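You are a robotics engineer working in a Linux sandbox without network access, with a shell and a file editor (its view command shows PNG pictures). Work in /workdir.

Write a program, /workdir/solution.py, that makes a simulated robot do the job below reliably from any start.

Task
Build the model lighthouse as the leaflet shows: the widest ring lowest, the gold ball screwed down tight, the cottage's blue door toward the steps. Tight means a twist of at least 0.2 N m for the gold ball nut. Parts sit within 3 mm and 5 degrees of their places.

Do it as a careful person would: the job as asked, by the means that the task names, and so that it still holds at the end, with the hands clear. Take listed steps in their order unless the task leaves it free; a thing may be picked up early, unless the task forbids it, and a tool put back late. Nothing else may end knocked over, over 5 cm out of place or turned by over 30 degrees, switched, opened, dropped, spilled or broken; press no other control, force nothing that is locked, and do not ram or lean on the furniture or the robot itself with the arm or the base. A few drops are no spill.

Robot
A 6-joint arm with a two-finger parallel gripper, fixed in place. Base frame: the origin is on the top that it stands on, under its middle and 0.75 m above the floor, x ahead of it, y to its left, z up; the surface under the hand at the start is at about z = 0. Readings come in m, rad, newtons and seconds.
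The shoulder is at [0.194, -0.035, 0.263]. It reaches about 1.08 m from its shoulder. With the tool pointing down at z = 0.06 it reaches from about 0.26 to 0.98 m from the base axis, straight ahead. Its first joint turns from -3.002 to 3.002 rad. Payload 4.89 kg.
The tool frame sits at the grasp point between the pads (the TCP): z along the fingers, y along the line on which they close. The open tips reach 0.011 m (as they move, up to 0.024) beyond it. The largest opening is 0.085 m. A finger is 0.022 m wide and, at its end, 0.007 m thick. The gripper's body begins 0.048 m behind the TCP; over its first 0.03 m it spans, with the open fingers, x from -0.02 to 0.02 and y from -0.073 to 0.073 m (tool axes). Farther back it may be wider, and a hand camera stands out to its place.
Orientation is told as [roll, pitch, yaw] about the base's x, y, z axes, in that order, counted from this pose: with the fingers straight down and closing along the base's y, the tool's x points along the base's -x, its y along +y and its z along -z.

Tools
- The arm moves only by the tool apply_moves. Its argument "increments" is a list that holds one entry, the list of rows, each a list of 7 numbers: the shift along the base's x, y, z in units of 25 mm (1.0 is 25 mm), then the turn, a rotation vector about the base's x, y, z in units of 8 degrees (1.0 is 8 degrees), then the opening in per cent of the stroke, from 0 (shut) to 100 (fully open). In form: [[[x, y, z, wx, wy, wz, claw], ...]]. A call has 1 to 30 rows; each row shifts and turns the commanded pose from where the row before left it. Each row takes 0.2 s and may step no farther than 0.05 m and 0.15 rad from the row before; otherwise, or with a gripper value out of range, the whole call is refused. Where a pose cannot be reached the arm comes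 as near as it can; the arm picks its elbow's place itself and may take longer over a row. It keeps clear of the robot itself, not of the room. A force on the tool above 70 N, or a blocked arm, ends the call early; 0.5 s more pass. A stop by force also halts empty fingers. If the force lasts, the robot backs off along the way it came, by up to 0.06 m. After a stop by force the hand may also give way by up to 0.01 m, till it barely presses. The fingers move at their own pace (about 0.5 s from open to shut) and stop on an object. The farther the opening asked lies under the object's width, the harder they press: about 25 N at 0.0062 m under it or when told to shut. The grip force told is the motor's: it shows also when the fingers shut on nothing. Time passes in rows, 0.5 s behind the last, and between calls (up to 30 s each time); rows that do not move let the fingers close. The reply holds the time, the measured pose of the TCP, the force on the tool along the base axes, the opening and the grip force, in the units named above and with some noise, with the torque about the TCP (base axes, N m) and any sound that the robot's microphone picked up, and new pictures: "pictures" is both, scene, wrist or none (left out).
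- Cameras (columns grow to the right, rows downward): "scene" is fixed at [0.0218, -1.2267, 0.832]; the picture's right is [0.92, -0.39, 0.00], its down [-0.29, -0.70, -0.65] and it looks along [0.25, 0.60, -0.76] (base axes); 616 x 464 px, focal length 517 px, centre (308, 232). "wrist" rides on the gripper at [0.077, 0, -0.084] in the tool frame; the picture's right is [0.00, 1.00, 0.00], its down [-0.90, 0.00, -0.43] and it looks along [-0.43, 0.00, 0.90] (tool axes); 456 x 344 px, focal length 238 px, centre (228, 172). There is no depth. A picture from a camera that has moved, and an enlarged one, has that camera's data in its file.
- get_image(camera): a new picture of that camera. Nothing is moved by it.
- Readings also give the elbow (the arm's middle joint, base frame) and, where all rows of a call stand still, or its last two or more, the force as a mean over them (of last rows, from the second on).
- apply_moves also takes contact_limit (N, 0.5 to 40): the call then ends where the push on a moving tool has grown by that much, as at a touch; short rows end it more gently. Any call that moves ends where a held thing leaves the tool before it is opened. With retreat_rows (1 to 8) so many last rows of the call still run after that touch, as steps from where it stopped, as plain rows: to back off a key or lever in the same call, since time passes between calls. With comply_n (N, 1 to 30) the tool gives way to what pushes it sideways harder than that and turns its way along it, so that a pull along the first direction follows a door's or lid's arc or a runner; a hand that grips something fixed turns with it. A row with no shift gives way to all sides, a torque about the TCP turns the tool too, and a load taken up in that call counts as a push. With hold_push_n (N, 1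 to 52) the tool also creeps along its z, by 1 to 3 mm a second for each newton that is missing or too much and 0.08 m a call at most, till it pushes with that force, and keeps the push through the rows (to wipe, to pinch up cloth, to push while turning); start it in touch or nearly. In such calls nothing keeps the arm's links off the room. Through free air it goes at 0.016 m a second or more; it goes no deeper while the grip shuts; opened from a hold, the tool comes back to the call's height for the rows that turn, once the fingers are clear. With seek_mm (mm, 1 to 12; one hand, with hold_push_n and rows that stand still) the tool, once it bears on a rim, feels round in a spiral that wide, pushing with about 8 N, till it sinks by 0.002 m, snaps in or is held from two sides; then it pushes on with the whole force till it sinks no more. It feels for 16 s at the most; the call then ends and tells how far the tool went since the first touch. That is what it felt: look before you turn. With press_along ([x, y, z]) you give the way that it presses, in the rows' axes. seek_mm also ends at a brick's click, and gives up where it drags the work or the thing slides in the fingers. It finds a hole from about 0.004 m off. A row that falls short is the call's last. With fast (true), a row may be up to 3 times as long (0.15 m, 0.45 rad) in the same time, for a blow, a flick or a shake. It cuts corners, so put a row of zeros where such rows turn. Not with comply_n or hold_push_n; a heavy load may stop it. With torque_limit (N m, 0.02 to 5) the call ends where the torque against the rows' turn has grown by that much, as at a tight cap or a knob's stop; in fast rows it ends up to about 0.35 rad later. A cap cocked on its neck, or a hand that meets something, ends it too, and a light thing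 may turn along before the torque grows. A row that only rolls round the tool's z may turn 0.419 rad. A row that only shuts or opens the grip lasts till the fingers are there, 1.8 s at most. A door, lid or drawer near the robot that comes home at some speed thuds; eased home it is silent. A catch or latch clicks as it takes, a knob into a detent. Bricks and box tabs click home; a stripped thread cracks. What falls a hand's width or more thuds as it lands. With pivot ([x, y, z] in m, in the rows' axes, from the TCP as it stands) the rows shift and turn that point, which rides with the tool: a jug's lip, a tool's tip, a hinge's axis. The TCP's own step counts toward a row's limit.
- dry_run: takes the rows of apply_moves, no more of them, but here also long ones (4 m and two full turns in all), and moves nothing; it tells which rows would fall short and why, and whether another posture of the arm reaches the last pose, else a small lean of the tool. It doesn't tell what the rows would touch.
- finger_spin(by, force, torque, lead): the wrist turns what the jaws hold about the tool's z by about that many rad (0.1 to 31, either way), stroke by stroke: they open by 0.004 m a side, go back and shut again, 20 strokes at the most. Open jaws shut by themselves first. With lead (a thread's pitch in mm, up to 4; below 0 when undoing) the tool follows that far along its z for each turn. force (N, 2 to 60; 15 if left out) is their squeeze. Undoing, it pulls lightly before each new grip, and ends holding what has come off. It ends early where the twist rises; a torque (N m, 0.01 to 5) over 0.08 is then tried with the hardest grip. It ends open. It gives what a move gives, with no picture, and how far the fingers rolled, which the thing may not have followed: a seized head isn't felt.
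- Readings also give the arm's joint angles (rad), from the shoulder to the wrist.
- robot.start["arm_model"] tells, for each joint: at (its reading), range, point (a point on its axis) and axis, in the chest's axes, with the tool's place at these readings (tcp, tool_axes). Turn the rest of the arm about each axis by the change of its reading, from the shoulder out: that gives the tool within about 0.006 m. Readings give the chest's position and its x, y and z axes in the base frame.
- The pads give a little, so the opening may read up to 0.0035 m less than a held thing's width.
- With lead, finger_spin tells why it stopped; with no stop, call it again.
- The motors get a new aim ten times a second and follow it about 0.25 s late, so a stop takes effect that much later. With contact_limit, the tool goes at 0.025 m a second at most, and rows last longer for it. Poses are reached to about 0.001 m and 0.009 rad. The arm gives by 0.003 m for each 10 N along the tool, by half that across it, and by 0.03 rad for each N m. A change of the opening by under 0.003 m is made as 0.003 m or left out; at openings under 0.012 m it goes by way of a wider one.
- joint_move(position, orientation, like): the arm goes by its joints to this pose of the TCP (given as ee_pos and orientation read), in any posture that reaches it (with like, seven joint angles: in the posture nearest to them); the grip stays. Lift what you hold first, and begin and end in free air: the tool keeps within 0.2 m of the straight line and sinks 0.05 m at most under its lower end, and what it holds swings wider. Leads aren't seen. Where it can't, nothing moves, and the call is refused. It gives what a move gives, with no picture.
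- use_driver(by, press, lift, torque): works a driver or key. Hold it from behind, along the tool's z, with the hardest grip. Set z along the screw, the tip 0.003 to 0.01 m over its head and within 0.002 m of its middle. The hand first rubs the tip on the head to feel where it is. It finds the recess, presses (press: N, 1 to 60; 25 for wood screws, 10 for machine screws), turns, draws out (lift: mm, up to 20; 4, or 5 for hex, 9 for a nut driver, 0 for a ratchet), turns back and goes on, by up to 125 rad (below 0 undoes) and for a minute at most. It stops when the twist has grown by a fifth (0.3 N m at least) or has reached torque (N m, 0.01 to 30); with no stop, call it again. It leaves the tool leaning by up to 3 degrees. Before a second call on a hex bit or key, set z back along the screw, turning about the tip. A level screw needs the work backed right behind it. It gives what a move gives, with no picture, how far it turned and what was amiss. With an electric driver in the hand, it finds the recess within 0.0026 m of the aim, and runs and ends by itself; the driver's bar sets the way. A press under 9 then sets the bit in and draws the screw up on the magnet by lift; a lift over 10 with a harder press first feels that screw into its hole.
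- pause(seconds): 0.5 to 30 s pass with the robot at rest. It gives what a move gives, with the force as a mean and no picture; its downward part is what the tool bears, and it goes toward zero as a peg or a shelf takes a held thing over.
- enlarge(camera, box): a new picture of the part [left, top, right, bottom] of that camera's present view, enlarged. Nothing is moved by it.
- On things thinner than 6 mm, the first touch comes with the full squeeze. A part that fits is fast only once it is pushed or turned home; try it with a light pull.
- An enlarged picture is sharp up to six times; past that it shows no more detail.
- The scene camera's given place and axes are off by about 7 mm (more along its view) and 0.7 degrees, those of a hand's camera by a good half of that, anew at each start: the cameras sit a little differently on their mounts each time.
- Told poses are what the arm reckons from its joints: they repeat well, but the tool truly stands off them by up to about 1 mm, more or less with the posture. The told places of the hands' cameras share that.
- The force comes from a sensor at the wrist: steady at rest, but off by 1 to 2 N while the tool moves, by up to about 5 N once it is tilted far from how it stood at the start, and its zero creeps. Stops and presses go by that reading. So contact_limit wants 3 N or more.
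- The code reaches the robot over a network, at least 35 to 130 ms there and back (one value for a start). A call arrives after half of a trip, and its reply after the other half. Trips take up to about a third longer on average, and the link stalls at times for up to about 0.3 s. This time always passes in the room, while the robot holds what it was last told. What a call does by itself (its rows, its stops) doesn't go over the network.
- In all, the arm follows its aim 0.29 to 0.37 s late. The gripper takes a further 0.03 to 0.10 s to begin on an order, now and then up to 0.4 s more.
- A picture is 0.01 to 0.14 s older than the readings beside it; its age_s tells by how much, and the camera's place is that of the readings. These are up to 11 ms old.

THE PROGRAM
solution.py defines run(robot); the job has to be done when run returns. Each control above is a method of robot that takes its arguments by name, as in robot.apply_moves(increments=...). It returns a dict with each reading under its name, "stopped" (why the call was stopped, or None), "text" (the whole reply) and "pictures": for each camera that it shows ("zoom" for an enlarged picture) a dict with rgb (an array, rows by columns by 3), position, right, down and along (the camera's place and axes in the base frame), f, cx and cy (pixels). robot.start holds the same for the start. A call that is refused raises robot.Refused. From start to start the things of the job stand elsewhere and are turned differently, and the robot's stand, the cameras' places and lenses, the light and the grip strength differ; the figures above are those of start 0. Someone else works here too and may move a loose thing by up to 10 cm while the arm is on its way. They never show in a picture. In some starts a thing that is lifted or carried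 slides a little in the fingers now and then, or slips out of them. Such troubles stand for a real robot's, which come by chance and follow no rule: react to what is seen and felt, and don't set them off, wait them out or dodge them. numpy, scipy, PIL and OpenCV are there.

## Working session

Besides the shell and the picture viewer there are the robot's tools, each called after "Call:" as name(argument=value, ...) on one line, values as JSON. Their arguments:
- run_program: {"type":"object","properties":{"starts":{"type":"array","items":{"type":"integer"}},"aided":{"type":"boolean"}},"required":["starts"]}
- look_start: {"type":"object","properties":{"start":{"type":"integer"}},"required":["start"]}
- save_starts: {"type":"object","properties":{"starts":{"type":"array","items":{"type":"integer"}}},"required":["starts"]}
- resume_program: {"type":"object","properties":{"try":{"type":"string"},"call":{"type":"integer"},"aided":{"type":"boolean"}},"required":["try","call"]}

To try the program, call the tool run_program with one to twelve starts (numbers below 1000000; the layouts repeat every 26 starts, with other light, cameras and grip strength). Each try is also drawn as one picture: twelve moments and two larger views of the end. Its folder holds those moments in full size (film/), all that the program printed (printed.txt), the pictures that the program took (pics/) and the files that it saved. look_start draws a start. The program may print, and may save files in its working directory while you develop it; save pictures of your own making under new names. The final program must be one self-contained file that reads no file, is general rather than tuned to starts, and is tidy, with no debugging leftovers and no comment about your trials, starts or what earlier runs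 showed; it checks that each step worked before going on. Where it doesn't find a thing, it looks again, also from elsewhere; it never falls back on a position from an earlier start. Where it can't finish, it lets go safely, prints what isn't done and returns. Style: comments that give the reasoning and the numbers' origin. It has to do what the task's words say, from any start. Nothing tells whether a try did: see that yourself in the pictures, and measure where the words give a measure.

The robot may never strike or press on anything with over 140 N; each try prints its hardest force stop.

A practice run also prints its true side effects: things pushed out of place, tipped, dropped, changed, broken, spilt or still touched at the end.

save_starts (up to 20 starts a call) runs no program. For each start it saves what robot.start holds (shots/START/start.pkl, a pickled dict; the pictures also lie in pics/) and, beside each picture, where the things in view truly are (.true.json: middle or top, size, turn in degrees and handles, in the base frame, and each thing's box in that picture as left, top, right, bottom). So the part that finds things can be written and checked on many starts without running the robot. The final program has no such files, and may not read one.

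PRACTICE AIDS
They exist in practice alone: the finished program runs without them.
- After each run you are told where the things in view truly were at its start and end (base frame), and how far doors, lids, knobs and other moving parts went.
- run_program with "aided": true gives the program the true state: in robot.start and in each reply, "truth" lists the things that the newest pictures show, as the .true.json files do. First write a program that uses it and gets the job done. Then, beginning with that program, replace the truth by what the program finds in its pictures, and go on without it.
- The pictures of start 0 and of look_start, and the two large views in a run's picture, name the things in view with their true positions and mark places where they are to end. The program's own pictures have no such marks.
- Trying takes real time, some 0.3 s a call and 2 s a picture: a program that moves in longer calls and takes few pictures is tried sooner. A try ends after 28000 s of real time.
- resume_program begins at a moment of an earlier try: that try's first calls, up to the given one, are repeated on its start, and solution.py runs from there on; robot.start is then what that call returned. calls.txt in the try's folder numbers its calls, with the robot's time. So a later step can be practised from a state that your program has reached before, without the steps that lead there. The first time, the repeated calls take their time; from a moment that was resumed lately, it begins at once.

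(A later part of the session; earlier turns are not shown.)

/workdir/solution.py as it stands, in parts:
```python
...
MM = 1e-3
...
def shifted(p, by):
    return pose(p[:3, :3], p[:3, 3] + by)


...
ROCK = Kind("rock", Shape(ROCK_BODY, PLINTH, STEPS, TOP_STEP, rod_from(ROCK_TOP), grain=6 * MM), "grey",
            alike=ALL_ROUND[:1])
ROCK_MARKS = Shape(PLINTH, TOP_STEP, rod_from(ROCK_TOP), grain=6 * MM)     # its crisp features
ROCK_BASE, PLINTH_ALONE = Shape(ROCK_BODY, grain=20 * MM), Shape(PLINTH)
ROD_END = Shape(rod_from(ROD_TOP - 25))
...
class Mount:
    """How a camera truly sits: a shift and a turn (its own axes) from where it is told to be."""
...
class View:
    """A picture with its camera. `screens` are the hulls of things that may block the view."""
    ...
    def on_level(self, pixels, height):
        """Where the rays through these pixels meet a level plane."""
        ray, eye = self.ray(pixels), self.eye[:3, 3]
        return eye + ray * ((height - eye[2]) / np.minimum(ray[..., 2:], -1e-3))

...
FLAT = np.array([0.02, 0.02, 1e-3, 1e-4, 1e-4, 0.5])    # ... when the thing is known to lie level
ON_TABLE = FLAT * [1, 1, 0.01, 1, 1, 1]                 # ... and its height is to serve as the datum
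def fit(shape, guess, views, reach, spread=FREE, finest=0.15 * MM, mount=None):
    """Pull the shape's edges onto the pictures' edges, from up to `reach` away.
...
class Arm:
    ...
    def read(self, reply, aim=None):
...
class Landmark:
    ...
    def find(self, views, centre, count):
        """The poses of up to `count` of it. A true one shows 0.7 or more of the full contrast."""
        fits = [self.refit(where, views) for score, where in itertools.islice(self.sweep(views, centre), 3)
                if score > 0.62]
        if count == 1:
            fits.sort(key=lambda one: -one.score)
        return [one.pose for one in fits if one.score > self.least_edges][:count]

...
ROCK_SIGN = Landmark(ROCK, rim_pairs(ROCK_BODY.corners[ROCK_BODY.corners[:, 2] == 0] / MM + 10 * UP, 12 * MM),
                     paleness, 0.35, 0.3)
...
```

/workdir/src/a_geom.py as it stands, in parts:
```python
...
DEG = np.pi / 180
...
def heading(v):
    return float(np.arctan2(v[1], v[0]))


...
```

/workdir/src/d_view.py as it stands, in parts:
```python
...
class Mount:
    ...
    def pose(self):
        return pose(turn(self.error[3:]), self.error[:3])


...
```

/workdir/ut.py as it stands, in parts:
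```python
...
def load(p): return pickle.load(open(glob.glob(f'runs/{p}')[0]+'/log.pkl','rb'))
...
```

```bash
cd /workdir; ls runs/031_start1008/pics | head -8; ls runs/031_start1008/pics | wc -l; cat runs/031_start1008/pics/$(ls runs/031_start1008/pics | grep json | sed -n 10p) | tr -d ' \n' | cut -c1-500; echo; head -5 runs/031_start1008/calls.txt | cut -c1-200; cat mont.py; du -sh runs
```

```text
000_scene.json
000_scene.png
000_wrist.json
000_wrist.png
005_wrist.json
005_wrist.png
007_wrist.json
007_wrist.png
100
{"position":[0.4843,-0.3074,0.3585],"right":[0.9602,0.2793,0.0022],"down":[0.2612,-0.9007,0.3473],"along":[0.0989,-0.3329,-0.9377],"f":1113.4,"cx":-313.4,"cy":629.2,"age_s":0.03}

1 1.4 s apply_moves
2 3.5 s apply_moves
3 6.7 s apply_moves
4 6.8 s get_image
5 9.6 s apply_moves
import sys,numpy as np
from PIL import Image
def mont(files,out,cols=3,scale=1):
    ims=[Image.open(f).convert('RGB') for f in files]
    w=max(i.width for i in ims);h=max(i.height for i in ims)
    w=int(w*scale);h=int(h*scale)
    rows=(len(ims)+cols-1)//cols
    M=Image.new('RGB',(w*cols,h*rows))
    for k,i in enumerate(ims):
        if scale!=1:i=i.resize((int(i.width*scale),int(i.height*scale)),Image.LANCZOS)
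        M.paste(i,((k%cols)*w,(k//cols)*h))
    M.save(out)
if __name__=='__main__':
    mont(sys.argv[4:],sys.argv[1],int(sys.argv[2]),float(sys.argv[3]))
3.5G	runs
```

```bash
cd /workdir && ls runs/031_start1008/pics/*.png | sed 's/.*\///' | tr '\n' ' '; python3 mont.py v/a.png 4 0.85 $(ls runs/031_start1008/pics/*.png | sed -n 3,16p)
```

```text
000_scene.png 000_wrist.png 005_wrist.png 007_wrist.png 010_wrist.png 012_wrist.png 015_zoom.png 016_zoom.png 018_zoom.png 019_zoom.png 022_zoom.png 023_zoom.png 026_zoom.png 028_zoom.png 031_zoom.png 033_zoom.png 036_wrist.png 038_wrist.png 041_wrist.png 043_wrist.png 046_zoom.png 048_zoom.png 051_zoom.png 054_zoom.png 055_zoom.png 057_zoom.png 058_zoom.png 061_zoom.png 062_zoom.png 065_zoom.png 067_zoom.png 070_zoom.png 072_zoom.png 075_wrist.png 077_wrist.png 080_wrist.png 082_wrist.png 085_zoom.png 087_zoom.png 089_zoom.png 092_zoom.png 093_zoom.png 095_zoom.png 096_zoom.png 098_zoom.png 099_zoom.png 102_zoom.png 104_zoom.png 106_zoom.png 109_zoom.png 
```

View /workdir/v/a.png

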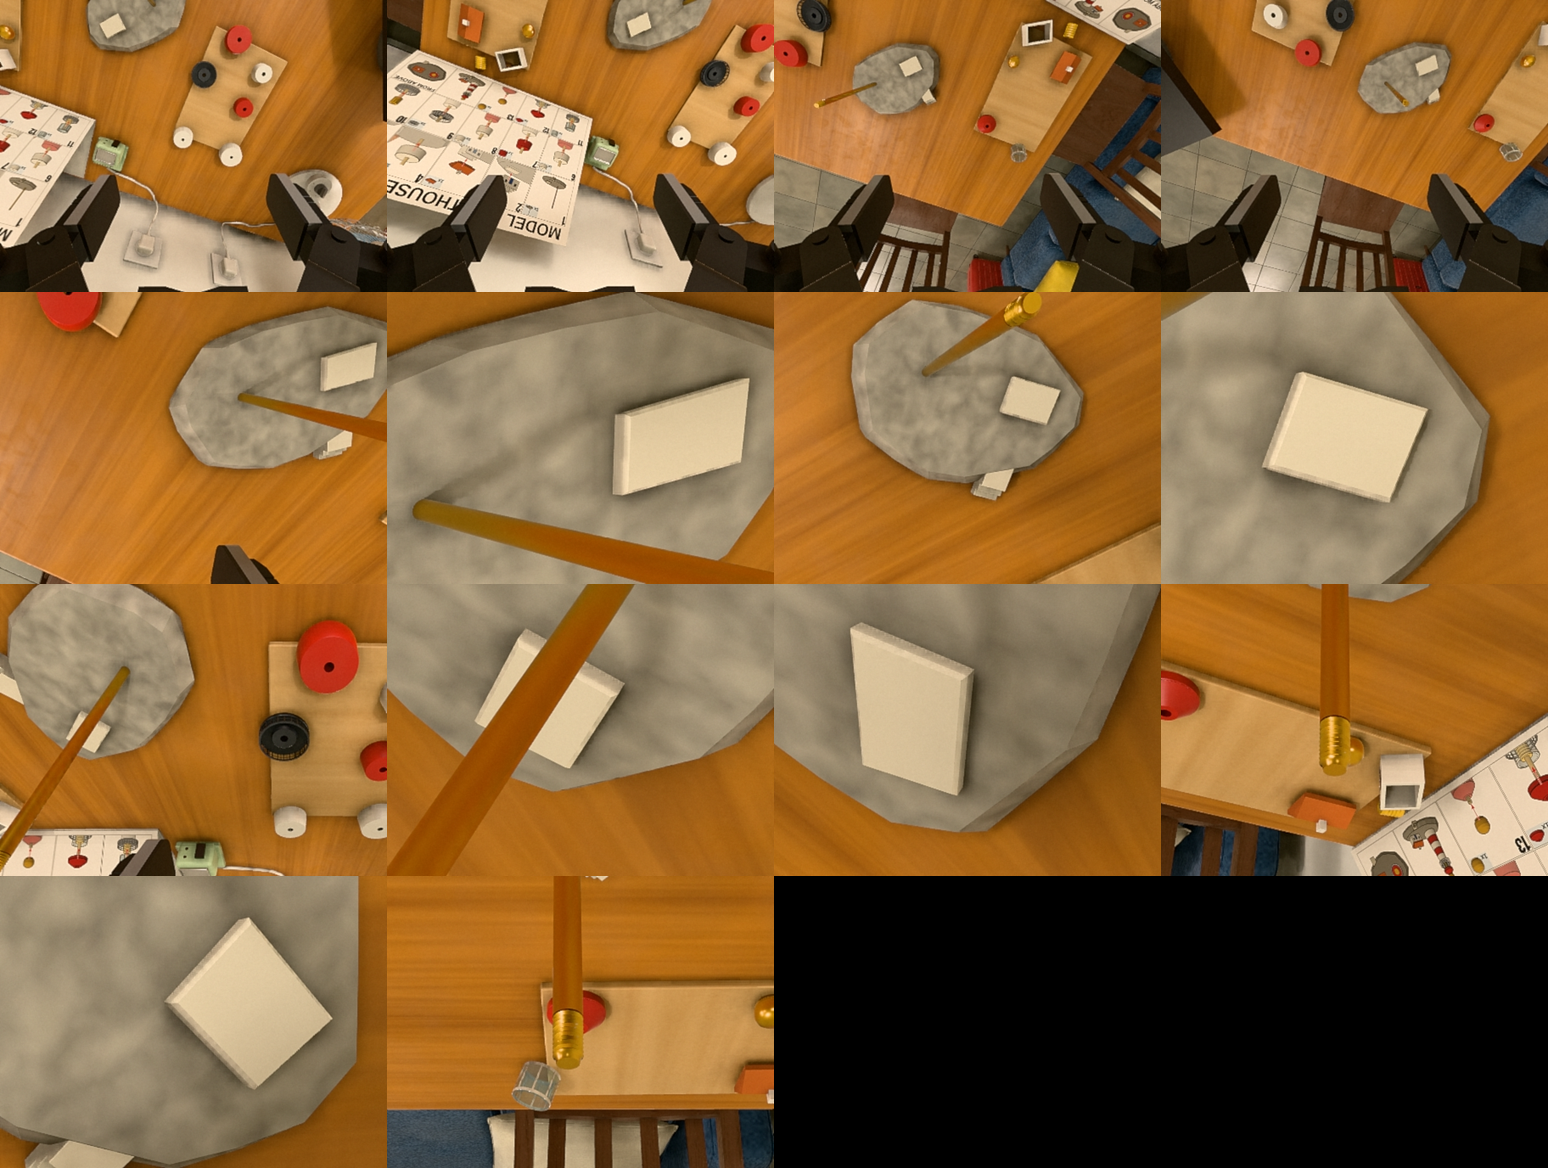

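```bash
cd /workdir && cat > pv.py <<'EOF'
import json,glob,numpy as np,sys,time
from PIL import Image
from solution import *
mm=lambda v:np.round(np.asarray(v)*1e3,1).tolist()
def pic(f):
    p=json.load(open(f[:-4]+'.json')); p['rgb']=np.array(Image.open(f).convert('RGB')); return p
def files(run): return sorted(glob.glob(f'runs/{run}/pics/*.png'),key=lambda f:int(f.split('/')[-1].split('_')[0]))[2:]
EOF
cat > y7.py <<'EOF'
exec(open('pv.py').read())
for run in sys.argv[1:]:
    F=files(run); m=Mount(); V=[View(pic(f),m) for f in F[:14]]
    sc=View(pic(f'runs/{run}/pics/000_scene.png'),Mount()); mid=sc.on_level(sc.centre,0)
    rock=ROCK_SIGN.find(V[:4],mid,1)
    if not rock: print(run,'none'); continue
    rock=fit(ROCK.shape,rock[0],V[4:10:2],12*MM,ON_TABLE,0.8*MM,m).pose
    close=V[5:10:2]+V[10:]
    f=fit(ROCK_MARKS,rock,close,2.5*MM,ON_TABLE,mount=m)
    tiny=FLAT*1e-4
    print(run,round(f.score,2),round(f.weakest,2),mm(m.error),[round(fit(ROCK_MARKS,shifted(f.pose,s),[v],0.3*MM,tiny).score,2) for v,s in zip(close,f.shifts)],
     [round(fit(sh,shifted(f.pose,s),[v],0.3*MM,tiny).score,2) for v,s,sh in zip(close,f.shifts,[PLINTH_ALONE]*4+[ROD_END,PLINTH_ALONE,ROD_END])],flush=True)
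EOF
OMP_NUM_THREADS=1 timeout 550 python3 y7.py 031_start1008 031_start1000 031_start1001 031_start1002 031_start1003 031_start1004 031_start1005 031_start1006 031_start1007 031_start1009 031_start1010 031_start1011; grep -h "^calibrated" runs/029*/notes.txt runs/030*/notes.txt | awk '{print $2"/"$3}' | tr '\n' ' '; grep -h "  sight" runs/029*/notes.txt runs/030*/notes.txt runs/022*/notes.txt | awk '{print $2}' | sort -n | head -20 | tr '\n' ' '
```

```text
031_start1008 0.55 0.08 [-0.6, 3.8, 0.8, -4.6, -3.5, 7.8] [0.69, 0.74, 0.11, 0.4, 0.08, 0.79, 0.73] [0.68, 0.75, 0.19, 0.4, 0.13, 0.78, 0.69]
031_start1000 0.18 0.0 [2.6, -4.8, 3.2, -10.9, 8.7, -6.9] [0.76, 0.0, 0.02, 0.06, 0.34, 0.04, 0.13] [0.77, 0.0, 0.03, 0.06, 0.33, 0.04, 0.15]
031_start1001 0.74 0.66 [0.7, -0.5, -1.4, -5.9, -5.7, -2.7] [0.72, 0.82, 0.66, 0.69, 0.77, 0.81, 0.67] [0.73, 0.82, 0.65, 0.7, 0.81, 0.81, 0.67]
031_start1002 0.01 0.0 [0.6, 4.6, -16.6, -7.0, -4.2, -0.3] [0.0, 0.0, 0.01, 0.01, 0.14, 0.0, 0.05] [0.0, 0.0, 0.01, 0.01, 0.27, 0.0, 0.09]
031_start1003 0.77 0.68 [-0.5, -0.2, 3.9, 3.1, 8.1, -1.7] [0.74, 0.68, 0.77, 0.82, 0.72, 0.91, 0.71] [0.75, 0.67, 0.5, 0.82, 0.65, 0.91, 0.69]
031_start1004 0.68 0.56 [-0.8, 3.8, 0.6, -1.6, -5.8, 6.9] [0.77, 0.63, 0.56, 0.72, 0.64, 0.75, 0.67] [0.53, 0.63, 0.54, 0.71, 0.6, 0.74, 0.75]
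031_start1005 0.75 0.61 [-1.0, -1.1, 0.9, -13.6, 8.1, -5.8] [0.61, 0.68, 0.89, 0.84, 0.73, 0.75, 0.71] [0.61, 0.68, 0.89, 0.83, 0.69, 0.75, 0.66]
031_start1006 0.73 0.67 [-5.3, -1.0, -4.2, 1.6, -8.1, 0.6] [0.75, 0.68, 0.68, 0.8, 0.81, 0.72, 0.65] [0.76, 0.68, 0.69, 0.8, 0.82, 0.72, 0.69]
031_start1007 0.03 0.0 [6.5, -1.2, 17.1, 6.0, 1.6, -9.1] [0.01, 0.0, 0.12, 0.0, 0.13, 0.02, 0.12] [0.01, 0.0, 0.05, 0.0, 0.21, 0.01, 0.1]
031_start1009 0.65 0.57 [1.3, -2.3, -4.5, -8.7, -7.9, 8.7] [0.66, 0.6, 0.67, 0.68, 0.68, 0.67, 0.57] [0.68, 0.6, 0.68, 0.69, 0.69, 0.67, 0.62]
031_start1010 0.74 0.69 [-0.5, -0.5, -8.0, -3.1, -4.2, 0.2] [0.75, 0.69, 0.71, 0.81, 0.71, 0.73, 0.75] [0.75, 0.69, 0.74, 0.81, 0.76, 0.73, 0.71]
031_start1011 0.79 0.7 [-1.2, 0.7, 8.2, -2.6, -7.9, -3.1] [0.79, 0.78, 0.77, 0.82, 0.7, 0.83, 0.7] [0.79, 0.78, 0.77, 0.82, 0.67, 0.83, 0.7]
0.66/0.62 0.72/0.64 0.7/0.62 0.74/0.67 0.73/0.65 0.77/0.69 0.78/0.62 0.75/0.59 0.74/0.7 0.73/0.68 0.74/0.7 0.73/0.63 0.71/0.63 0.04/0.0 0.7/0.62 0.73/0.65 0.76/0.68 0.79/0.69 0.73/0.67 0.73/0.67 0.76/0.62 0.07/0.04 0.69/0.57 0.72/0.64 0.75/0.7 0.71/0.52 0.43 0.51 0.53 0.53 0.55 0.56 0.57 0.58 0.6 0.61 0.62 0.62 0.62 0.63 0.63 0.63 0.63 0.63 0.63 0.63 
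```

```bash
cd /workdir && cat > y8.py <<'EOF'
exec(open('pv.py').read())
run='031_start1008'
F=files(run); sc=View(pic(f'runs/{run}/pics/000_scene.png'),Mount()); mid=sc.on_level(sc.centre,0)
m=Mount(); A=[View(pic(f),m) for f in F]
r0=ROCK_SIGN.find(A[:4],mid,1)[0]
S=lambda f:(round(f.score,2),round(f.weakest,2),mm(f.pose[:2,3]),round(heading(f.pose[:3,0])/DEG,1),mm(m.error))
print(mm(r0[:2,3]),heading(r0[:3,0])/DEG)
for o in (4,21,38):
    V=A[o:o+10]; whole=V[0:6:2]; close=V[1:6:2]+V[6:]
    m.error=np.zeros(6)
    f=fit(ROCK.shape,r0,whole,12*MM,ON_TABLE,0.8*MM,m); print('coarse',S(f)); e=m.error.copy()
    for reach in (2.5,4,6,10):
        m.error=e.copy(); g=fit(ROCK_MARKS,f.pose,close,reach*MM,ON_TABLE,mount=m); print('  fine',reach,S(g))
    for reach in (6,10,16):
        m.error=np.zeros(6); g=fit(ROCK_MARKS,f.pose,close,reach*MM,ON_TABLE,mount=m); print('  fine0',reach,S(g))
    print([mm(s) for s in g.shifts])
EOF
OMP_NUM_THREADS=1 timeout 550 python3 y8.py 2>&1 | sed 's/np.float64//g'
```

```text
[530.4, -259.3] 2.3467896626925877
coarse (0.56, (0.39), [528.3, -262.8], 0.4, [-2.2, 2.0, 0.1, -8.9, -3.7, 15.0])
  fine 2.5 (0.55, (0.08), [528.4, -263.2], 1.2, [-0.6, 3.8, 0.8, -4.6, -3.5, 7.8])
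  fine 4 (0.61, (0.18), [529.6, -264.1], 1.4, [0.3, 4.9, 1.2, -4.1, -2.2, 5.2])
  fine 6 (0.73, (0.66), [530.3, -264.9], 1.7, [1.3, 6.4, 2.1, 0.3, -4.2, 3.4])
  fine 10 (0.73, (0.66), [530.3, -264.9], 1.7, [1.3, 6.4, 2.2, 0.4, -3.9, 3.3])
  fine0 6 (0.73, (0.66), [530.3, -264.9], 1.7, [1.3, 6.4, 2.2, 0.4, -3.8, 3.2])
  fine0 10 (0.73, (0.66), [530.3, -264.9], 1.6, [1.3, 6.4, 2.1, 0.3, -4.2, 3.4])
  fine0 16 (0.73, (0.66), [530.3, -264.9], 1.6, [1.3, 6.4, 2.1, 0.4, -4.2, 3.4])
[[0.1, -0.0, -1.2], [-0.7, 0.4, -0.6], [0.1, -0.4, 1.1], [-0.9, -0.2, 1.0], [0.9, -0.2, -0.2], [-0.1, 0.3, 0.5], [0.6, 0.0, -0.0]]
coarse (0.56, (0.38), [528.7, -262.1], 0.4, [-2.4, 0.8, 1.8, -8.8, 0.1, 17.6])
  fine 2.5 (0.54, (0.06), [528.5, -262.8], 1.1, [-1.1, 1.9, 2.5, -5.5, 0.6, 11.4])
  fine 4 (0.61, (0.21), [529.8, -264.0], 1.4, [0.4, 4.8, 1.3, -4.7, -1.5, 4.9])
  fine 6 (0.72, (0.58), [530.4, -264.6], 1.5, [0.3, 5.2, 2.0, -5.3, 0.9, 4.0])
  fine 10 (0.73, (0.65), [530.5, -264.9], 1.7, [1.3, 6.5, 2.2, 0.4, -3.5, 3.3])
  fine0 6 (0.69, (0.4), [530.1, -264.5], 1.4, [0.3, 5.0, 1.8, -5.3, -0.2, 4.7])
  fine0 10 (0.73, (0.65), [530.5, -264.9], 1.7, [1.3, 6.5, 2.2, 0.4, -3.6, 3.3])
  fine0 16 (0.73, (0.65), [530.5, -264.9], 1.7, [1.3, 6.4, 2.2, 0.4, -3.5, 3.3])
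[[-0.0, 0.3, -1.2], [-0.7, 0.5, -0.4], [-0.0, -0.4, 1.3], [-1.1, -0.1, 1.1], [1.2, -0.1, -0.1], [-0.2, 0.2, 0.4], [0.8, -0.4, -0.2]]
coarse (0.56, (0.39), [528.4, -262.6], 0.4, [-2.1, 1.9, 0.3, -9.4, -2.7, 13.9])
  fine 2.5 (0.55, (0.04), [528.8, -263.4], 1.2, [-0.1, 4.2, 0.8, -4.0, -4.1, 7.2])
  fine 4 (0.61, (0.2), [529.8, -264.2], 1.4, [0.6, 5.2, 1.2, -3.4, -2.9, 5.0])
  fine 6 (0.64, (0.49), [530.2, -265.0], 1.8, [1.7, 7.7, 2.5, 7.3, -6.9, 4.3])
  fine 10 (0.72, (0.63), [530.5, -264.9], 1.7, [1.3, 6.7, 2.2, 1.2, -3.6, 3.3])
  fine0 6 (0.72, (0.64), [530.4, -264.9], 1.7, [1.3, 6.6, 2.2, 1.2, -3.7, 3.3])
  fine0 10 (0.72, (0.64), [530.4, -264.9], 1.7, [1.4, 6.6, 2.2, 1.1, -4.0, 3.4])
  fine0 16 (0.72, (0.64), [530.4, -264.9], 1.7, [1.3, 6.6, 2.2, 1.1, -3.9, 3.4])
[[-0.2, 0.2, -0.8], [-0.6, 0.6, -0.5], [0.0, -0.3, 1.1], [-1.1, -0.1, 1.1], [1.0, -0.3, -0.2], [-0.1, 0.3, 0.6], [0.9, -0.4, -0.4]]
```

```bash
cd /workdir && ls && wc -l src/*.py solution.py && cat src/j_scout.py
```

```text
ba.py
ba2.py
ba3.py
ba4.py
ba5.py
ba6.py
ba7.py
ba8.py
ba9.py
bench1.py
bench2.py
bl.py
bs.py
bs2.py
e1.py
e2.py
e3.py
e4.py
ed1.py
ed2.py
ed3.py
ed4.py
final.py
final_v1.py
load.py
lv.py
m1.py
m2.py
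m3.py
m4.py
m5.py
m6.py
m7.py
m8.py
meas.py
mk.sh
mkbench.py
mont.py
old
p1.py
p2.py
pics
pv.py
runs
shots
slim.py
solution.py
src
src_bak1
src_bak2
src_bak3
src_bak4
src_bak5
src_bak6
start0
sub.py
t1.py
t10.py
t2.py
t3.py
t4.py
t5.py
t6.py
t7.py
t8.py
t9.py
tab.py
u1.py
u10.py
u11.py
u12.py
u13.py
u14.py
u15.py
u16.py
u2.py
u3.py
u4.py
u5.py
u6.py
u7.py
u8.py
u9.py
ut.py
v
w1.py
w2.py
w3.py
w4.py
w5.py
w6.py
w7.py
w8.py
w9.py
w9b.py
x1.py
x10.py
x11.py
x2.py
x3.py
x4.py
x5.py
x6.py
x7.py
x8.py
x9.py
y1.py
y2.py
y3.py
y4.py
y5.py
y6.py
y7.py
y8.py
   119 src/a_geom.py
   207 src/b_shape.py
   253 src/c_models.py
   210 src/d_view.py
   200 src/e_arm.py
   158 src/f_world.py
   153 src/g_plan.py
   165 src/h_search.py
   101 src/h_sweep.py
   108 src/h_tell.py
   104 src/i_eyes.py
   268 src/j_scout.py
   353 src/k_job.py
    14 src/x_note.py
    50 src/y_dev.py
    11 src/y_hook.py
    36 src/z_aid.py
    25 src/z_exp.py
    41 src/z_t.py
  2376 solution.py
  4952 total


# ----------------------------------------------------------------------------
# Keeping the world's record true
# ----------------------------------------------------------------------------

class Scout:
    # High places to look from: how far beyond the table's middle, seen from the robot, and facing where
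    # (degrees). On this line the air is free. The second round is for when the first has missed something.
    ROUNDS = [[(-0.2, 90), (0.08, 90), (0.08, -90), (-0.2, -90)],
              [(-0.25, -45), (-0.25, 45), (-0.06, 130), (-0.06, 0), (0.12, 0), (-0.06, -130)]]
    ROCK_SURE = 0.28    # where it stands the rock shows 0.35 of its edges or more, elsewhere seldom 0.25

    def __init__(self, eyes):
        self.eyes, self.arm, self.world = eyes, eyes.arm, eyes.world
        scene = View(self.arm.robot.start["pictures"]["scene"], Mount())
        self.middle = scene.on_level(scene.centre, 0)       # the fixed camera is aimed at the work
        self.grey = None            # the camera's colour cast
        self.last_seen = {}         # kind -> spot
        self.evidence = {}          # kind -> the score that put it on record
        self.ruled_out = []         # (kind, spot) that a closer look has not borne out

    def survey(self):
        """Find the rock, the two boards and the leaflet, first from high up and then more exactly."""
        world, views = self.world, []
        for stations in self.ROUNDS:
            views += self.overview(stations)
            rock, leaflet = (sign.find(views, self.middle, 1) for sign in (ROCK_SIGN, LEAFLET_SIGN))
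            boards = BOARD_SIGN.find(views, self.middle, 2)
            if rock and leaflet and len(boards) == 2:
                break
        if not (rock and leaflet):
            raise Mishap("the rock or the leaflet is not to be seen")
        world.rock, world.leaflet, world.boards = rock[0], leaflet[0], boards
        world.draw_border()
        for tries_left in (2, 1, 0):
            if self.calibrate():
                break
            if not tries_left:
                raise Mishap("the rock's plinth and rod cannot be made out")
            self.eyes.mount.error = np.zeros(6)
            self.find_rock_again()
        world.leaflet = LEAFLET_SIGN.refit(world.leaflet, views).pose
        world.boards = [BOARD_SIGN.refit(where, views).pose for where in boards]
        world.draw_border()

    def go_high(self, beyond, facing):
        """Bring the camera 0.5 m over the table. The fingers are then 0.17 m over the rod."""
        out = unit((self.middle - SHOULDER) * [1, 1, 0])
        rot = pointing(heading(out) + facing * DEG)
        self.eyes.travel(self.world.raised(pose(rot, self.middle + beyond * out + 0.5 * UP - rot @ CAMERA_AT), 0.4))

    def overview(self, stations):
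        views = []
        for station in stations:
            with contextlib.suppress(Blocked):
                self.go_high(*station)
                views.append(self.eyes.whole([ROCK, *self.world.built]))
        return views

    def look_at_rock(self, shape, size, distance, turned, lean):
        """A picture of that piece of the rock, with the hand turned and leaning by about so many degrees."""
        rock = self.world.rock
        rots = [pointing(heading(rock[:3, 3] - SHOULDER) + (turned + a) * DEG, (lean + b) * DEG)
                for a in (0, -20, 20, -45, 45) for b in (0, -10, 10)]
        prefer = from_the_side([], (60 - lean) * DEG)
        return self.eyes.look(apply(rock, shape.middle), size, [ROCK], prefer, distance, rots)

    def calibrate(self):
        """Find the rock exactly, and how the hand's camera truly sits.

        The two can be told apart as the hand is turned all round, and looks from afar and from close by.
        Tells whether all the pictures agree; they do not if the rock was moved between them."""
        world, eyes = self.world, self.eyes
        whole, close = [], []
        for turned, lean in ((-120, 0), (0, -15), (120, 15)):
            whole.append(self.look_at_rock(ROCK_BASE, 0.24, 0.36, turned, lean))
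            close.append(eyes.zoom(apply(world.rock, PLINTH_ALONE.middle), 0.08, [ROCK]))
        world.rock = fit(ROCK.shape, world.rock, whole, 12 * MM, ON_TABLE, 0.8 * MM, eyes.mount).pose
        close += [self.look_at_rock(shape, 0.075, 0.16, turned, lean) for shape, turned, lean in (
            (PLINTH_ALONE, 100, 10), (ROD_END, 60, 30), (PLINTH_ALONE, -20, 0), (ROD_END, -60, 30))]
        found = fit(ROCK_MARKS, world.rock, close, 2.5 * MM, ON_TABLE, mount=eyes.mount)
        note("calibrated", found.score, found.weakest, mm(eyes.mount.error), mm(found.pose[:3, 3]), heading(found.pose[:3, 0]) / DEG)
        world.rock, self.grey = found.pose, grey_of(found.pose, whole)
        return found.weakest > self.ROCK_SURE

    def glance(self):
        """Take a wide picture, and put on record the parts in it that are not yet. Returns the view."""
        world, view = self.world, self.eyes.whole()
        rock = fit(ROCK.shape, world.rock, [view], 6 * MM, ON_TABLE, MM)
        if rock.seen > 0.2 and rock.score < self.ROCK_SURE:
            self.find_rock_again()
            raise Blocked("the rock has been moved")
        for spot in unexplained_spots(view, world, self.grey):
            kinds = [kind for kind in world.missing if not any(
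                kind is other and np.linalg.norm(spot - there) < 0.02 for other, there in self.ruled_out)]
            if not kinds:
                continue
            close = self.eyes.zoom(spot, 0.11, PARTS)
            # Little evidence will do for a first record, as a closer look follows.
            fits = {kind: one for kind, one in identify(kinds, spot, close, world.floors(spot), self.grey)
                    if one.score > 0.7 * kind.sure}
            news = [kind for kind in fits
                    if kind not in world.loose or fits[kind].score > self.score_to_move(kind, spot)]
            note("  spot", mm(spot[:2]), [(str(k), round(one.score, 2), k in news) for k, one in fits.items()])
            if news:
                kind = max(news, key=lambda kind: fits[kind].score)
                world.loose[kind], self.evidence[kind] = fits[kind].pose, fits[kind].score
            else:
                self.ruled_out += [(kind, spot) for kind in kinds if kind not in fits]
        return view

    def score_to_move(self, kind, spot):
        """To move a record takes nearly the evidence that it was made on, and all of that
        to move it farther than someone else would move the part (10 cm)."""
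        near = np.linalg.norm(self.world.loose[kind][:3, 3] - spot) < 0.14
        return max(kind.sure, self.evidence[kind] * (0.8 if near else 1))

    def search(self, wanted):
        """Look over the table, the likeliest places first, until the wanted parts are on record."""
        world = self.world
        steps = np.arange(-0.9, 0.9, 0.025)
        cells = apply(world.rock, box(steps, steps, (0.03,)))
        cells = cells[(world.beyond_border(cells) < 0.1) & (STAND.distance(cells) > 0.02)
                      & (LEAFLET_BODY.hull().at(world.leaflet).distance(cells) > 0)]
        likely = [self.last_seen[kind] for kind in wanted if kind in self.last_seen]
        likely = likely or [where[:3, 3] for where in world.boards or [world.rock]]
        far = np.linalg.norm(cells[:, None, :2] - np.array(likely)[:, :2], axis=2).min(1)
        neighbours = np.linalg.norm(cells[:, None] - cells, axis=2) < 0.13
        for distance, prefer in ((0.3, from_above), (0.24, from_the_side([], 60 * DEG))):
            chance = np.exp(-far / 0.06)
            while chance.any():
                if all(kind in world.loose for kind in wanted):
                    return
                best = (neighbours @ chance * (chance > 0)).argmax()
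                with contextlib.suppress(Blocked):
                    self.eyes.stand_for(cells[best], distance, 0.15, [], prefer, bearings=CENTRAL)
                    view = self.glance()
                    chance[covered(view, cells)] = 0
                chance[np.linalg.norm(cells - cells[best], axis=1) < 0.04] = 0
                note("  scan", mm(cells[best][:2]), int((chance > 0).sum()), len(world.loose))
            self.ruled_out = []
        missing = [str(kind) for kind in wanted if kind not in world.loose]
        if missing:
            raise Lost("not to be found: " + ", ".join(missing))

    def inspect(self, kind):
        """Find a loose part's pose exactly, from above and from the side. Returns the fit and its views."""
        world, eyes = self.world, self.eyes
        size = 2 * kind.shape.radius + 0.03
        for _ in range(6):
            if kind not in world.loose:
                self.search([kind])
            spot = middle_of(kind, world.loose[kind])
            eyes.stand_for(spot, 0.19, size, [kind], from_above, bearings=CENTRAL)
            self.glance()
            if np.linalg.norm(middle_of(kind, world.loose[kind]) - spot) > 0.012:
                continue
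            views = [eyes.zoom(spot, size, [kind])]
            for azimuth in self.telling_sides(kind, world.loose[kind]):
                earlier = [direction_of(view, spot) for view in views]
                views.append(eyes.look(spot, size, [kind], from_the_side(earlier, azimuth=azimuth)))
            floors = world.floors(spot)
            found = best_fit([find_pose(kind, spot, views, 15 * MM, floors, 8 if kind in (LENS, GLASS) else 5),
                              polish(kind, world.loose[kind], views, 3 * MM, floors)])
            if kind is NUT:
                found = find_collar(found.pose, views, floors)
            note("inspect", kind, found.score, mm(middle_of(kind, found.pose)), "tilt", angle(found.pose[:3, 2], UP) / DEG, mm(found.shifts[0]))
            if max(found.score, self.evidence[kind]) > kind.sure + 0.1:
                self.last_seen[kind] = spot
            # Straight lines are common in a room, so the side of a lying part is the easiest to match by chance.
            if found.score > kind.sure + 0.07 * (abs(found.pose[2, 2]) < 0.5 and kind in RINGS):
                world.loose[kind] = door_first(found.pose, views) if kind is COTTAGE else squared_up(kind, found.pose)
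                self.evidence[kind] = found.score
                return found, views
            self.ruled_out.append((kind, spot))
            del world.loose[kind]
        raise Lost(f"the {kind} cannot be made out")

    @staticmethod
    def telling_sides(kind, where):
        """The azimuths of the slanting views (None: any). The cottage's door is on one of its long sides."""
        if kind is COTTAGE:
            return [heading(side * where[:3, 1]) for side in (-1, 1)]
        return [None] * (2 if kind is NUT else 1)

    def sight(self, kind, rot):
        """Look at what will guide the part, from each side and with the hand turned as it will be.

        That puts the rock on record as the arm reckons it there, and small errors of the camera's
        seat cancel against those in the held part's pose. Tells whether the guide was found."""
        guide, shape, size = {COTTAGE: (ROCK, PLINTH_ALONE, 0.08), COTTAGE_ROOF: (COTTAGE, COTTAGE.shape, 0.09)}.get(
            kind, (ROCK, ROD_END, 0.06))
        where = self.world.seat(guide)
        point = apply(where, shape.middle)
        views = [self.eyes.look(point, size, [guide], from_direction(side * rot[:, 1]), 0.16, [rot])
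                 for side in (-1, 1)]
        # Aimed by the camera alone, a part comes down 0.6 mm short of the rod if the hand looks from above,
        # and 0.8 mm beyond it if the hand leans by 35 degrees.
        ahead = unit(np.cross(rot[:, 1], UP))
        allowance = (shape is ROD_END) * np.interp(np.arcsin(rot[:, 2] @ ahead) / DEG, [15, 35], [0.6, -0.8]) * MM
        for reach in (4 * MM, 12 * MM):
            found = fit(shape, where, views, reach, np.array([reach, reach, MM, 1e-4, 1e-4, 3 * DEG]))
            note("  sight", found.score, found.seen, mm(apply(found.pose, shape.middle) - point), gap(found.pose, where)[1] / DEG, mm(found.shifts[0]))
            if found.score > 0.4:
                self.world.rock = shifted(found.pose @ inverse(guide.seat), allowance * ahead)
                self.world.rock[2, 3] = 0
                return True
        return False

    def find_rock_again(self):
        """Look for the rock from high up, near its old place as well as anywhere else, and then from all round."""
        world = self.world
        views = self.overview(self.ROUNDS[0])
        starts = [ROCK_SIGN.refit(world.rock, views).pose, *ROCK_SIGN.find(views, self.middle, 1)]
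        world.rock = best_fit(fit(ROCK.shape, start, views, 5 * MM, ON_TABLE, MM) for start in starts).pose
        views = [self.look_at_rock(ROCK_BASE, 0.24, 0.36, turned, 0) for turned in (-120, 0, 120)]
        world.rock = fit(ROCK.shape, world.rock, views, 12 * MM, ON_TABLE, 0.8 * MM).pose
        world.draw_border()
        note("rock again", mm(world.rock[:3, 3]), heading(world.rock[:3, 0]) / DEG)

    def sits(self, kind):
        """Whether the part is on its seat, by two pictures from the side. If not, it goes on record as it lies."""
        world, seat = self.world, self.world.seat(kind)
        spot, size, views = middle_of(kind, seat), 2 * kind.shape.radius + 0.035, []
        world.loose[kind] = seat
        for azimuth in (heading(-seat[:3, 1]) if kind is COTTAGE else None, None):
            earlier = [direction_of(view, spot) for view in views]
            # The gallery's railing can be seen through.
            views.append(self.eyes.look(spot, size, [kind, GALLERY], from_the_side(earlier, 35 * DEG, azimuth)))
        del world.loose[kind]
        maps = [EdgeMap(view, spot, MM) for view in views]
        drawn = slide(kind.shape, seat, maps, 12 * MM, MM, (0,))[1]
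        starts = [seat] + [shifted(drawn, up * MM * UP) for up in (-2, 0, 2, 5, 8)]
        found = best_fit(fit(kind.shape, start, views, 2.5 * MM) for start in starts)
        if found.score < kind.sure:
            found = best_fit([found, find_pose(kind, spot, views, 18 * MM, world.floors(spot))])
        where = door_first(found.pose, views) if kind is COTTAGE else found.pose
        off, turned = middle_of(kind, where) - spot, min(gap(where @ alike, seat)[1] for alike in kind.alike)
        note("  seated", found.score, found.seen, mm(off), angle(where[:3, 2], UP) / DEG, turned / DEG)
        if found.score < 0.7 * kind.sure:
            return False
        # Every part is centred by its guide once it is down, and one that has caught stands high or askew.
        # So height and lean tell; sideways the light rock may have been drawn along. A ball shows no lean.
        upright = kind is NUT or (tilt_of(kind, where) < 2.8 * DEG and turned < 12 * DEG)
        if upright and abs(off[2]) < 3 * MM and np.linalg.norm(off[:2]) < 12 * MM:
            world.rock = shifted(world.rock, off * [1, 1, 0])
            return True
        world.loose[kind], self.evidence[kind] = where, found.score
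        return False


def door_first(where, views):
    """The cottage's pose, turned so that its door is at the foot of its -y side.

    Its walls look the same four ways round. Blue less red over their sum is about 0.75 on the door,
    and under 0 on white. Where no door shows, it is on a side that was not seen, and upright if anything."""
    patch = np.array(box(np.linspace(-2.5, 2.5, 4), (-19,), np.linspace(4, 12, 5))) * MM
    middle = COTTAGE.shape.middle

    def likelihood(way):
        points = apply(way, patch)
        seen = [view.colours(view.project(points)).mean(0) for view in views
                if direction_of(view, points[0]) @ -way[:3, 1] > 0.3 and not view.blocked(points).any()]
        note("    door", round(way[2, 2]), [round(float((b - r) / (b + r)), 2) for r, _, b in seen])
        return max([(blue - red) / (blue + red) for red, _, blue in seen], default=0.3) + 0.05 * way[2, 2]

    return max((where @ turned_about(np.eye(4), middle, np.pi * axis) for axis in (0 * UP, EX, EY, UP)), key=likelihood)
```

```bash
cd /workdir && cat y7.py; echo ------; cat y8.py; echo -----; cat pv.py; cat mk.sh; cat sub.py
```

```text
exec(open('pv.py').read())
for run in sys.argv[1:]:
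    F=files(run); m=Mount(); V=[View(pic(f),m) for f in F[:14]]
    sc=View(pic(f'runs/{run}/pics/000_scene.png'),Mount()); mid=sc.on_level(sc.centre,0)
    rock=ROCK_SIGN.find(V[:4],mid,1)
    if not rock: print(run,'none'); continue
    rock=fit(ROCK.shape,rock[0],V[4:10:2],12*MM,ON_TABLE,0.8*MM,m).pose
    close=V[5:10:2]+V[10:]
    f=fit(ROCK_MARKS,rock,close,2.5*MM,ON_TABLE,mount=m)
    tiny=FLAT*1e-4
    print(run,round(f.score,2),round(f.weakest,2),mm(m.error),[round(fit(ROCK_MARKS,shifted(f.pose,s),[v],0.3*MM,tiny).score,2) for v,s in zip(close,f.shifts)],
     [round(fit(sh,shifted(f.pose,s),[v],0.3*MM,tiny).score,2) for v,s,sh in zip(close,f.shifts,[PLINTH_ALONE]*4+[ROD_END,PLINTH_ALONE,ROD_END])],flush=True)
------
exec(open('pv.py').read())
run='031_start1008'
F=files(run); sc=View(pic(f'runs/{run}/pics/000_scene.png'),Mount()); mid=sc.on_level(sc.centre,0)
m=Mount(); A=[View(pic(f),m) for f in F]
r0=ROCK_SIGN.find(A[:4],mid,1)[0]
S=lambda f:(round(f.score,2),round(f.weakest,2),mm(f.pose[:2,3]),round(heading(f.pose[:3,0])/DEG,1),mm(m.error))
print(mm(r0[:2,3]),heading(r0[:3,0])/DEG)
for o in (4,21,38):
    V=A[o:o+10]; whole=V[0:6:2]; close=V[1:6:2]+V[6:]
    m.error=np.zeros(6)
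    f=fit(ROCK.shape,r0,whole,12*MM,ON_TABLE,0.8*MM,m); print('coarse',S(f)); e=m.error.copy()
    for reach in (2.5,4,6,10):
        m.error=e.copy(); g=fit(ROCK_MARKS,f.pose,close,reach*MM,ON_TABLE,mount=m); print('  fine',reach,S(g))
    for reach in (6,10,16):
        m.error=np.zeros(6); g=fit(ROCK_MARKS,f.pose,close,reach*MM,ON_TABLE,mount=m); print('  fine0',reach,S(g))
    print([mm(s) for s in g.shifts])
-----
import json,glob,numpy as np,sys,time
from PIL import Image
from solution import *
mm=lambda v:np.round(np.asarray(v)*1e3,1).tolist()
def pic(f):
    p=json.load(open(f[:-4]+'.json')); p['rgb']=np.array(Image.open(f).convert('RGB')); return p
def files(run): return sorted(glob.glob(f'runs/{run}/pics/*.png'),key=lambda f:int(f.split('/')[-1].split('_')[0]))[2:]
#!/bin/bash
cd /workdir; cat src/[a-w]_*.py $(for f in "$@"; do echo src/$f.py; done) > solution.py; python3 -c "import solution" && wc -l solution.py
def sub(f,a,b):
    s=open('/workdir/src/'+f).read(); assert s.count(a)==1,(f,a,s.count(a)); open('/workdir/src/'+f,'w').write(s.replace(a,b))
```

```bash
cd /workdir && cat src/d_view.py
```

```text
# ----------------------------------------------------------------------------
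# Pictures, and fitting a shape's edges to them
# ----------------------------------------------------------------------------

class Mount:
    """How a camera truly sits: a shift and a turn (its own axes) from where it is told to be."""

    def __init__(self):
        self.error = np.zeros(6)

    def pose(self):
        return pose(turn(self.error[3:]), self.error[:3])


class View:
    """A picture with its camera. `screens` are the hulls of things that may block the view."""

    def __init__(self, picture, mount, screens=()):
        self.mount, self.screens = mount, list(screens)
        self.rgb = np.asarray(picture["rgb"], np.float32)
        # Edges are sought on a square-root scale, on which dark ones count as much as bright ones.
        self.tone = 20 * np.sqrt(self.rgb + 8)
        self.f = picture["f"]
        self.centre = np.array([picture["cx"], picture["cy"]]) - 0.5    # pixel k spans k to k + 1
        self.size = np.array(self.rgb.shape[1::-1])
        left, _, right = np.linalg.svd(np.c_[picture["right"], picture["down"], picture["along"]])
        self.told = pose(left @ right, picture["position"])
        self._blurred, self._open = {}, None

    @property
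    def eye(self):
        return self.told @ self.mount.pose()

    def project(self, points):
        local = apply(inverse(self.eye), points)
        return self.centre + self.f * local[..., :2] / np.maximum(local[..., 2:], 1e-3)

    def frames(self, pixels, margin=0):
        return ((pixels >= margin) & (pixels <= self.size - 1 - margin)).all(-1)

    def ray(self, pixels):
        flat = (np.asarray(pixels, float) - self.centre) / self.f
        return np.concatenate([flat, np.ones_like(flat[..., :1])], -1) @ self.eye[:3, :3].T

    def on_level(self, pixels, height):
        """Where the rays through these pixels meet a level plane."""
        ray, eye = self.ray(pixels), self.eye[:3, 3]
        return eye + ray * ((height - eye[2]) / np.minimum(ray[..., 2:], -1e-3))

    def scale(self, point):
        """Pixels to the metre at that point."""
        return self.f / max(apply(inverse(self.eye), point)[2], 0.02)

    def tones(self, pixels, sigma):
        sigma = round(2 * sigma) / 2
        if sigma not in self._blurred:
            self._blurred[sigma] = cv2.GaussianBlur(self.tone, (0, 0), sigma)
        flat = np.asarray(pixels, np.float32).reshape(-1, pixels.shape[-2], 2)
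        out = cv2.remap(self._blurred[sigma], flat, None, cv2.INTER_LINEAR, borderMode=cv2.BORDER_REPLICATE)
        return out.reshape(pixels.shape[:-1] + (3,))

    def colours(self, pixels):
        return (self.tones(pixels, 1.0) / 20) ** 2 - 8

    def shows(self, pixels):
        """Which of these pixels are in the picture and not taken up by the hand."""
        if self._open is None:
            every = np.stack(np.meshgrid(*[np.arange(0, n, 4) for n in self.size]), -1)
            near = self.eye[:3, 3] + 0.15 * unit(self.ray(every))
            self._open = ~self.blocked(near.reshape(-1, 3)).reshape(every.shape[:2])
            self._open = cv2.erode(self._open.astype(np.uint8), np.ones((5, 5), np.uint8)) > 0
        cells = np.clip(pixels / 4 + 0.5, 0, np.array(self._open.shape[::-1]) - 1).astype(int)
        return self.frames(pixels) & self._open[cells[..., 1], cells[..., 0]]

    def blocked(self, points):
        out = np.zeros(len(points), bool)
        for hull in self.screens:
            out |= hull.cuts(points, self.eye[:3, 3])
        return out


def direction_of(view, point):
    return unit(view.eye[:3, 3] - point)


class Trace:
    """A shape's edge points in one view, each with the picture's edges that lie near it."""

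    CHOICES = 3

    def __init__(self, view, shape, where, reach):
        self.view = view
        local, tangent = shape.edges(apply(inverse(where), view.eye[:3, 3]))
        self.expected = len(local)
        points = apply(where, local)
        pixels = view.project(points)
        along = view.project(points + 0.1 * MM * tangent @ where[:3, :3].T) - pixels
        self.scale = view.f / np.maximum(apply(inverse(view.eye), points)[:, 2], 0.02)
        # An edge seen end-on has no direction in the picture.
        keep = view.frames(pixels, 3) & (np.linalg.norm(along, axis=1) > 0.02 * MM * self.scale)
        keep[keep] = ~view.blocked(points[keep])
        self.local, self.pixels, self.scale = local[keep], pixels[keep], self.scale[keep]
        along = unit(along[keep])
        self.normal = np.c_[-along[:, 1], along[:, 0]]
        self.offset = self.strength = np.zeros((0, self.CHOICES))
        if len(self.local):
            self._search(along, reach * np.median(self.scale) + 2.5)

    def _search(self, along, reach_px):
        stride = max(1.0, reach_px / 24)
        count = int(reach_px / stride) + 2
        steps = np.arange(-count, count + 1) * stride
        line = self.pixels[:, None] + steps[:, None] * self.normal[:, None]
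        rows = [self.view.tones(line + k * stride * along[:, None], stride) for k in (-1.5, 0, 1.5)]
        mean = sum(rows) / 3
        across = np.linalg.norm(mean[:, 2:] - mean[:, :-2], axis=2) / 2
        # A true edge changes across its line, not along it: this drops edges that merely cross.
        lengthwise = np.linalg.norm(rows[2] - rows[0], axis=2)[:, 1:-1] / 3
        before, here, after = across[:, :-2], across[:, 1:-1], across[:, 2:]
        peak = (here >= before) & (here > after) & self.view.frames(line[:, 2:-2], 1)
        strength = np.where(peak, np.maximum(here - 2 * lengthwise[:, 1:-1], 0), 0)
        offset = steps[2:-2] + stride * 0.5 * (before - after) / np.minimum(before - 2 * here + after, -1e-6)
        best = np.argsort(-strength, axis=1)[:, :self.CHOICES]
        self.offset = np.take_along_axis(offset, best, 1)
        # Grain and wood figure stay under about 2 grey levels a pixel; from 8 on an edge is plain.
        self.strength = np.clip((np.take_along_axis(strength, best, 1) - 1.5) / 6, 0, 1)

    def misfit(self, where, slack):
        """Each point's distance (m) from its likeliest edge, and how far that match is trusted."""
        moved = ((self.view.project(apply(where, self.local)) - self.pixels) * self.normal).sum(1)
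        off = (moved[:, None] - self.offset) / self.scale[:, None]
        trust = self.strength * np.exp(-0.5 * off ** 2 / (slack ** 2 + (0.6 / self.scale[:, None]) ** 2))
        best = trust.argmax(1)[:, None]
        return np.take_along_axis(off, best, 1)[:, 0], np.take_along_axis(trust, best, 1)[:, 0]

    def slopes(self, where):
        """How the misfits change with the thing's pose and with the camera's mount."""
        points, eye = apply(where, self.local), self.view.eye
        seen = apply(inverse(eye), points)
        push = np.c_[self.normal, -(self.normal * seen[:, :2]).sum(1) / seen[:, 2]]
        world = push @ eye[:3, :3].T
        return np.c_[world, np.cross(points - where[:3, 3], world)], -np.c_[push, np.cross(seen, push)]


class Fit:
    """A pose with its evidence. The pictures hold `count` of the shape's edge points, which is
    the share `seen` of them all; the share `score` of these lie on an edge, and `weakest` in the worst picture."""

    def __init__(self, where, shifts, trusts, expected):
        trust = np.concatenate(trusts)
        self.pose, self.shifts, self.count = where, shifts, len(trust)
        self.score, self.seen = float(trust.sum() / max(len(trust), 12)), len(trust) / max(expected, 1)
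        self.weakest = min(one.sum() / max(len(one), 12) for one in trusts)

    @property
    def latest(self):
        """The pose as the arm reckons it in the posture of the last view."""
        return shifted(self.pose, self.shifts[-1])


def best_fit(fits):
    return max(fits, key=lambda one: one.score)


FREE = np.array([0.02, 0.02, 0.02, 0.5, 0.5, 0.5])      # how far a pose may stray from its guess
FLAT = np.array([0.02, 0.02, 1e-3, 1e-4, 1e-4, 0.5])    # ... when the thing is known to lie level
ON_TABLE = FLAT * [1, 1, 0.01, 1, 1, 1]                 # ... and its height is to serve as the datum


def fit(shape, guess, views, reach, spread=FREE, finest=0.15 * MM, mount=None):
    """Pull the shape's edges onto the pictures' edges, from up to `reach` away.

    The arm's told pose is off by up to a millimetre, differently for each view, so every
    view may shift by about that much. With `mount`, the camera's seat is
    solved for too (the task gives about 4 mm and 0.4 degrees for it)."""
    where, shifts = guess.copy(), np.zeros((len(views), 3))
    slack, last = reach / 2, 0
    while last < 2:
        last += slack <= finest
        # While the match is loose the views must agree, or each would settle on whatever edge is nearest.
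        play = 0.6 * MM if len(views) > 1 and slack < 0.7 * MM else 1e-6
        sigma = np.r_[spread, np.array([4, 4, 6]) * MM, [0.4 * DEG] * 3, [play] * shifts.size]
        traces = [Trace(view, shape, shifted(where, shift), 2.5 * slack) for view, shift in zip(views, shifts)]
        for _ in range(3):
            state = np.r_[step_between(guess, where), mount.error if mount else np.zeros(6), shifts.ravel()]
            normal, pull = np.diag(sigma ** -2.0), state / sigma ** 2
            if shape.round:     # its turn about its own axis cannot be seen, so it is held
                normal[3:6, 3:6] += 1e10 * np.outer(where[:3, 2], where[:3, 2])
            for k, trace in enumerate(traces):
                if len(trace.local) < 8:
                    continue
                off, trust = trace.misfit(shifted(where, shifts[k]), slack)
                by_pose, by_mount = trace.slopes(shifted(where, shifts[k]))
                rows = np.zeros((len(off), len(sigma)))
                rows[:, :6], rows[:, 12 + 3 * k:15 + 3 * k] = by_pose, by_pose[:, :3]
                if mount:
                    rows[:, 6:12] = by_mount
                # Neighbouring points err together: a view counts as 60 measurements at the most.
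                weight = trust * min(1, 60 / len(off)) / ((slack / 2) ** 2 + (0.3 / trace.scale) ** 2)
                normal += rows.T @ (rows * weight[:, None])
                pull += rows.T @ (off * weight)
            step = -np.linalg.solve(normal, pull)
            where, shifts = nudged(where, step[:6]), shifts + step[12:].reshape(-1, 3)
            if mount:
                mount.error = mount.error + step[6:12]
        slack = max(slack * 0.6, finest)
    trusts = [trace.misfit(shifted(where, shift), 1.5 * finest)[1] for trace, shift in zip(traces, shifts)]
    return Fit(where, shifts, trusts, sum(trace.expected for trace in traces))
```

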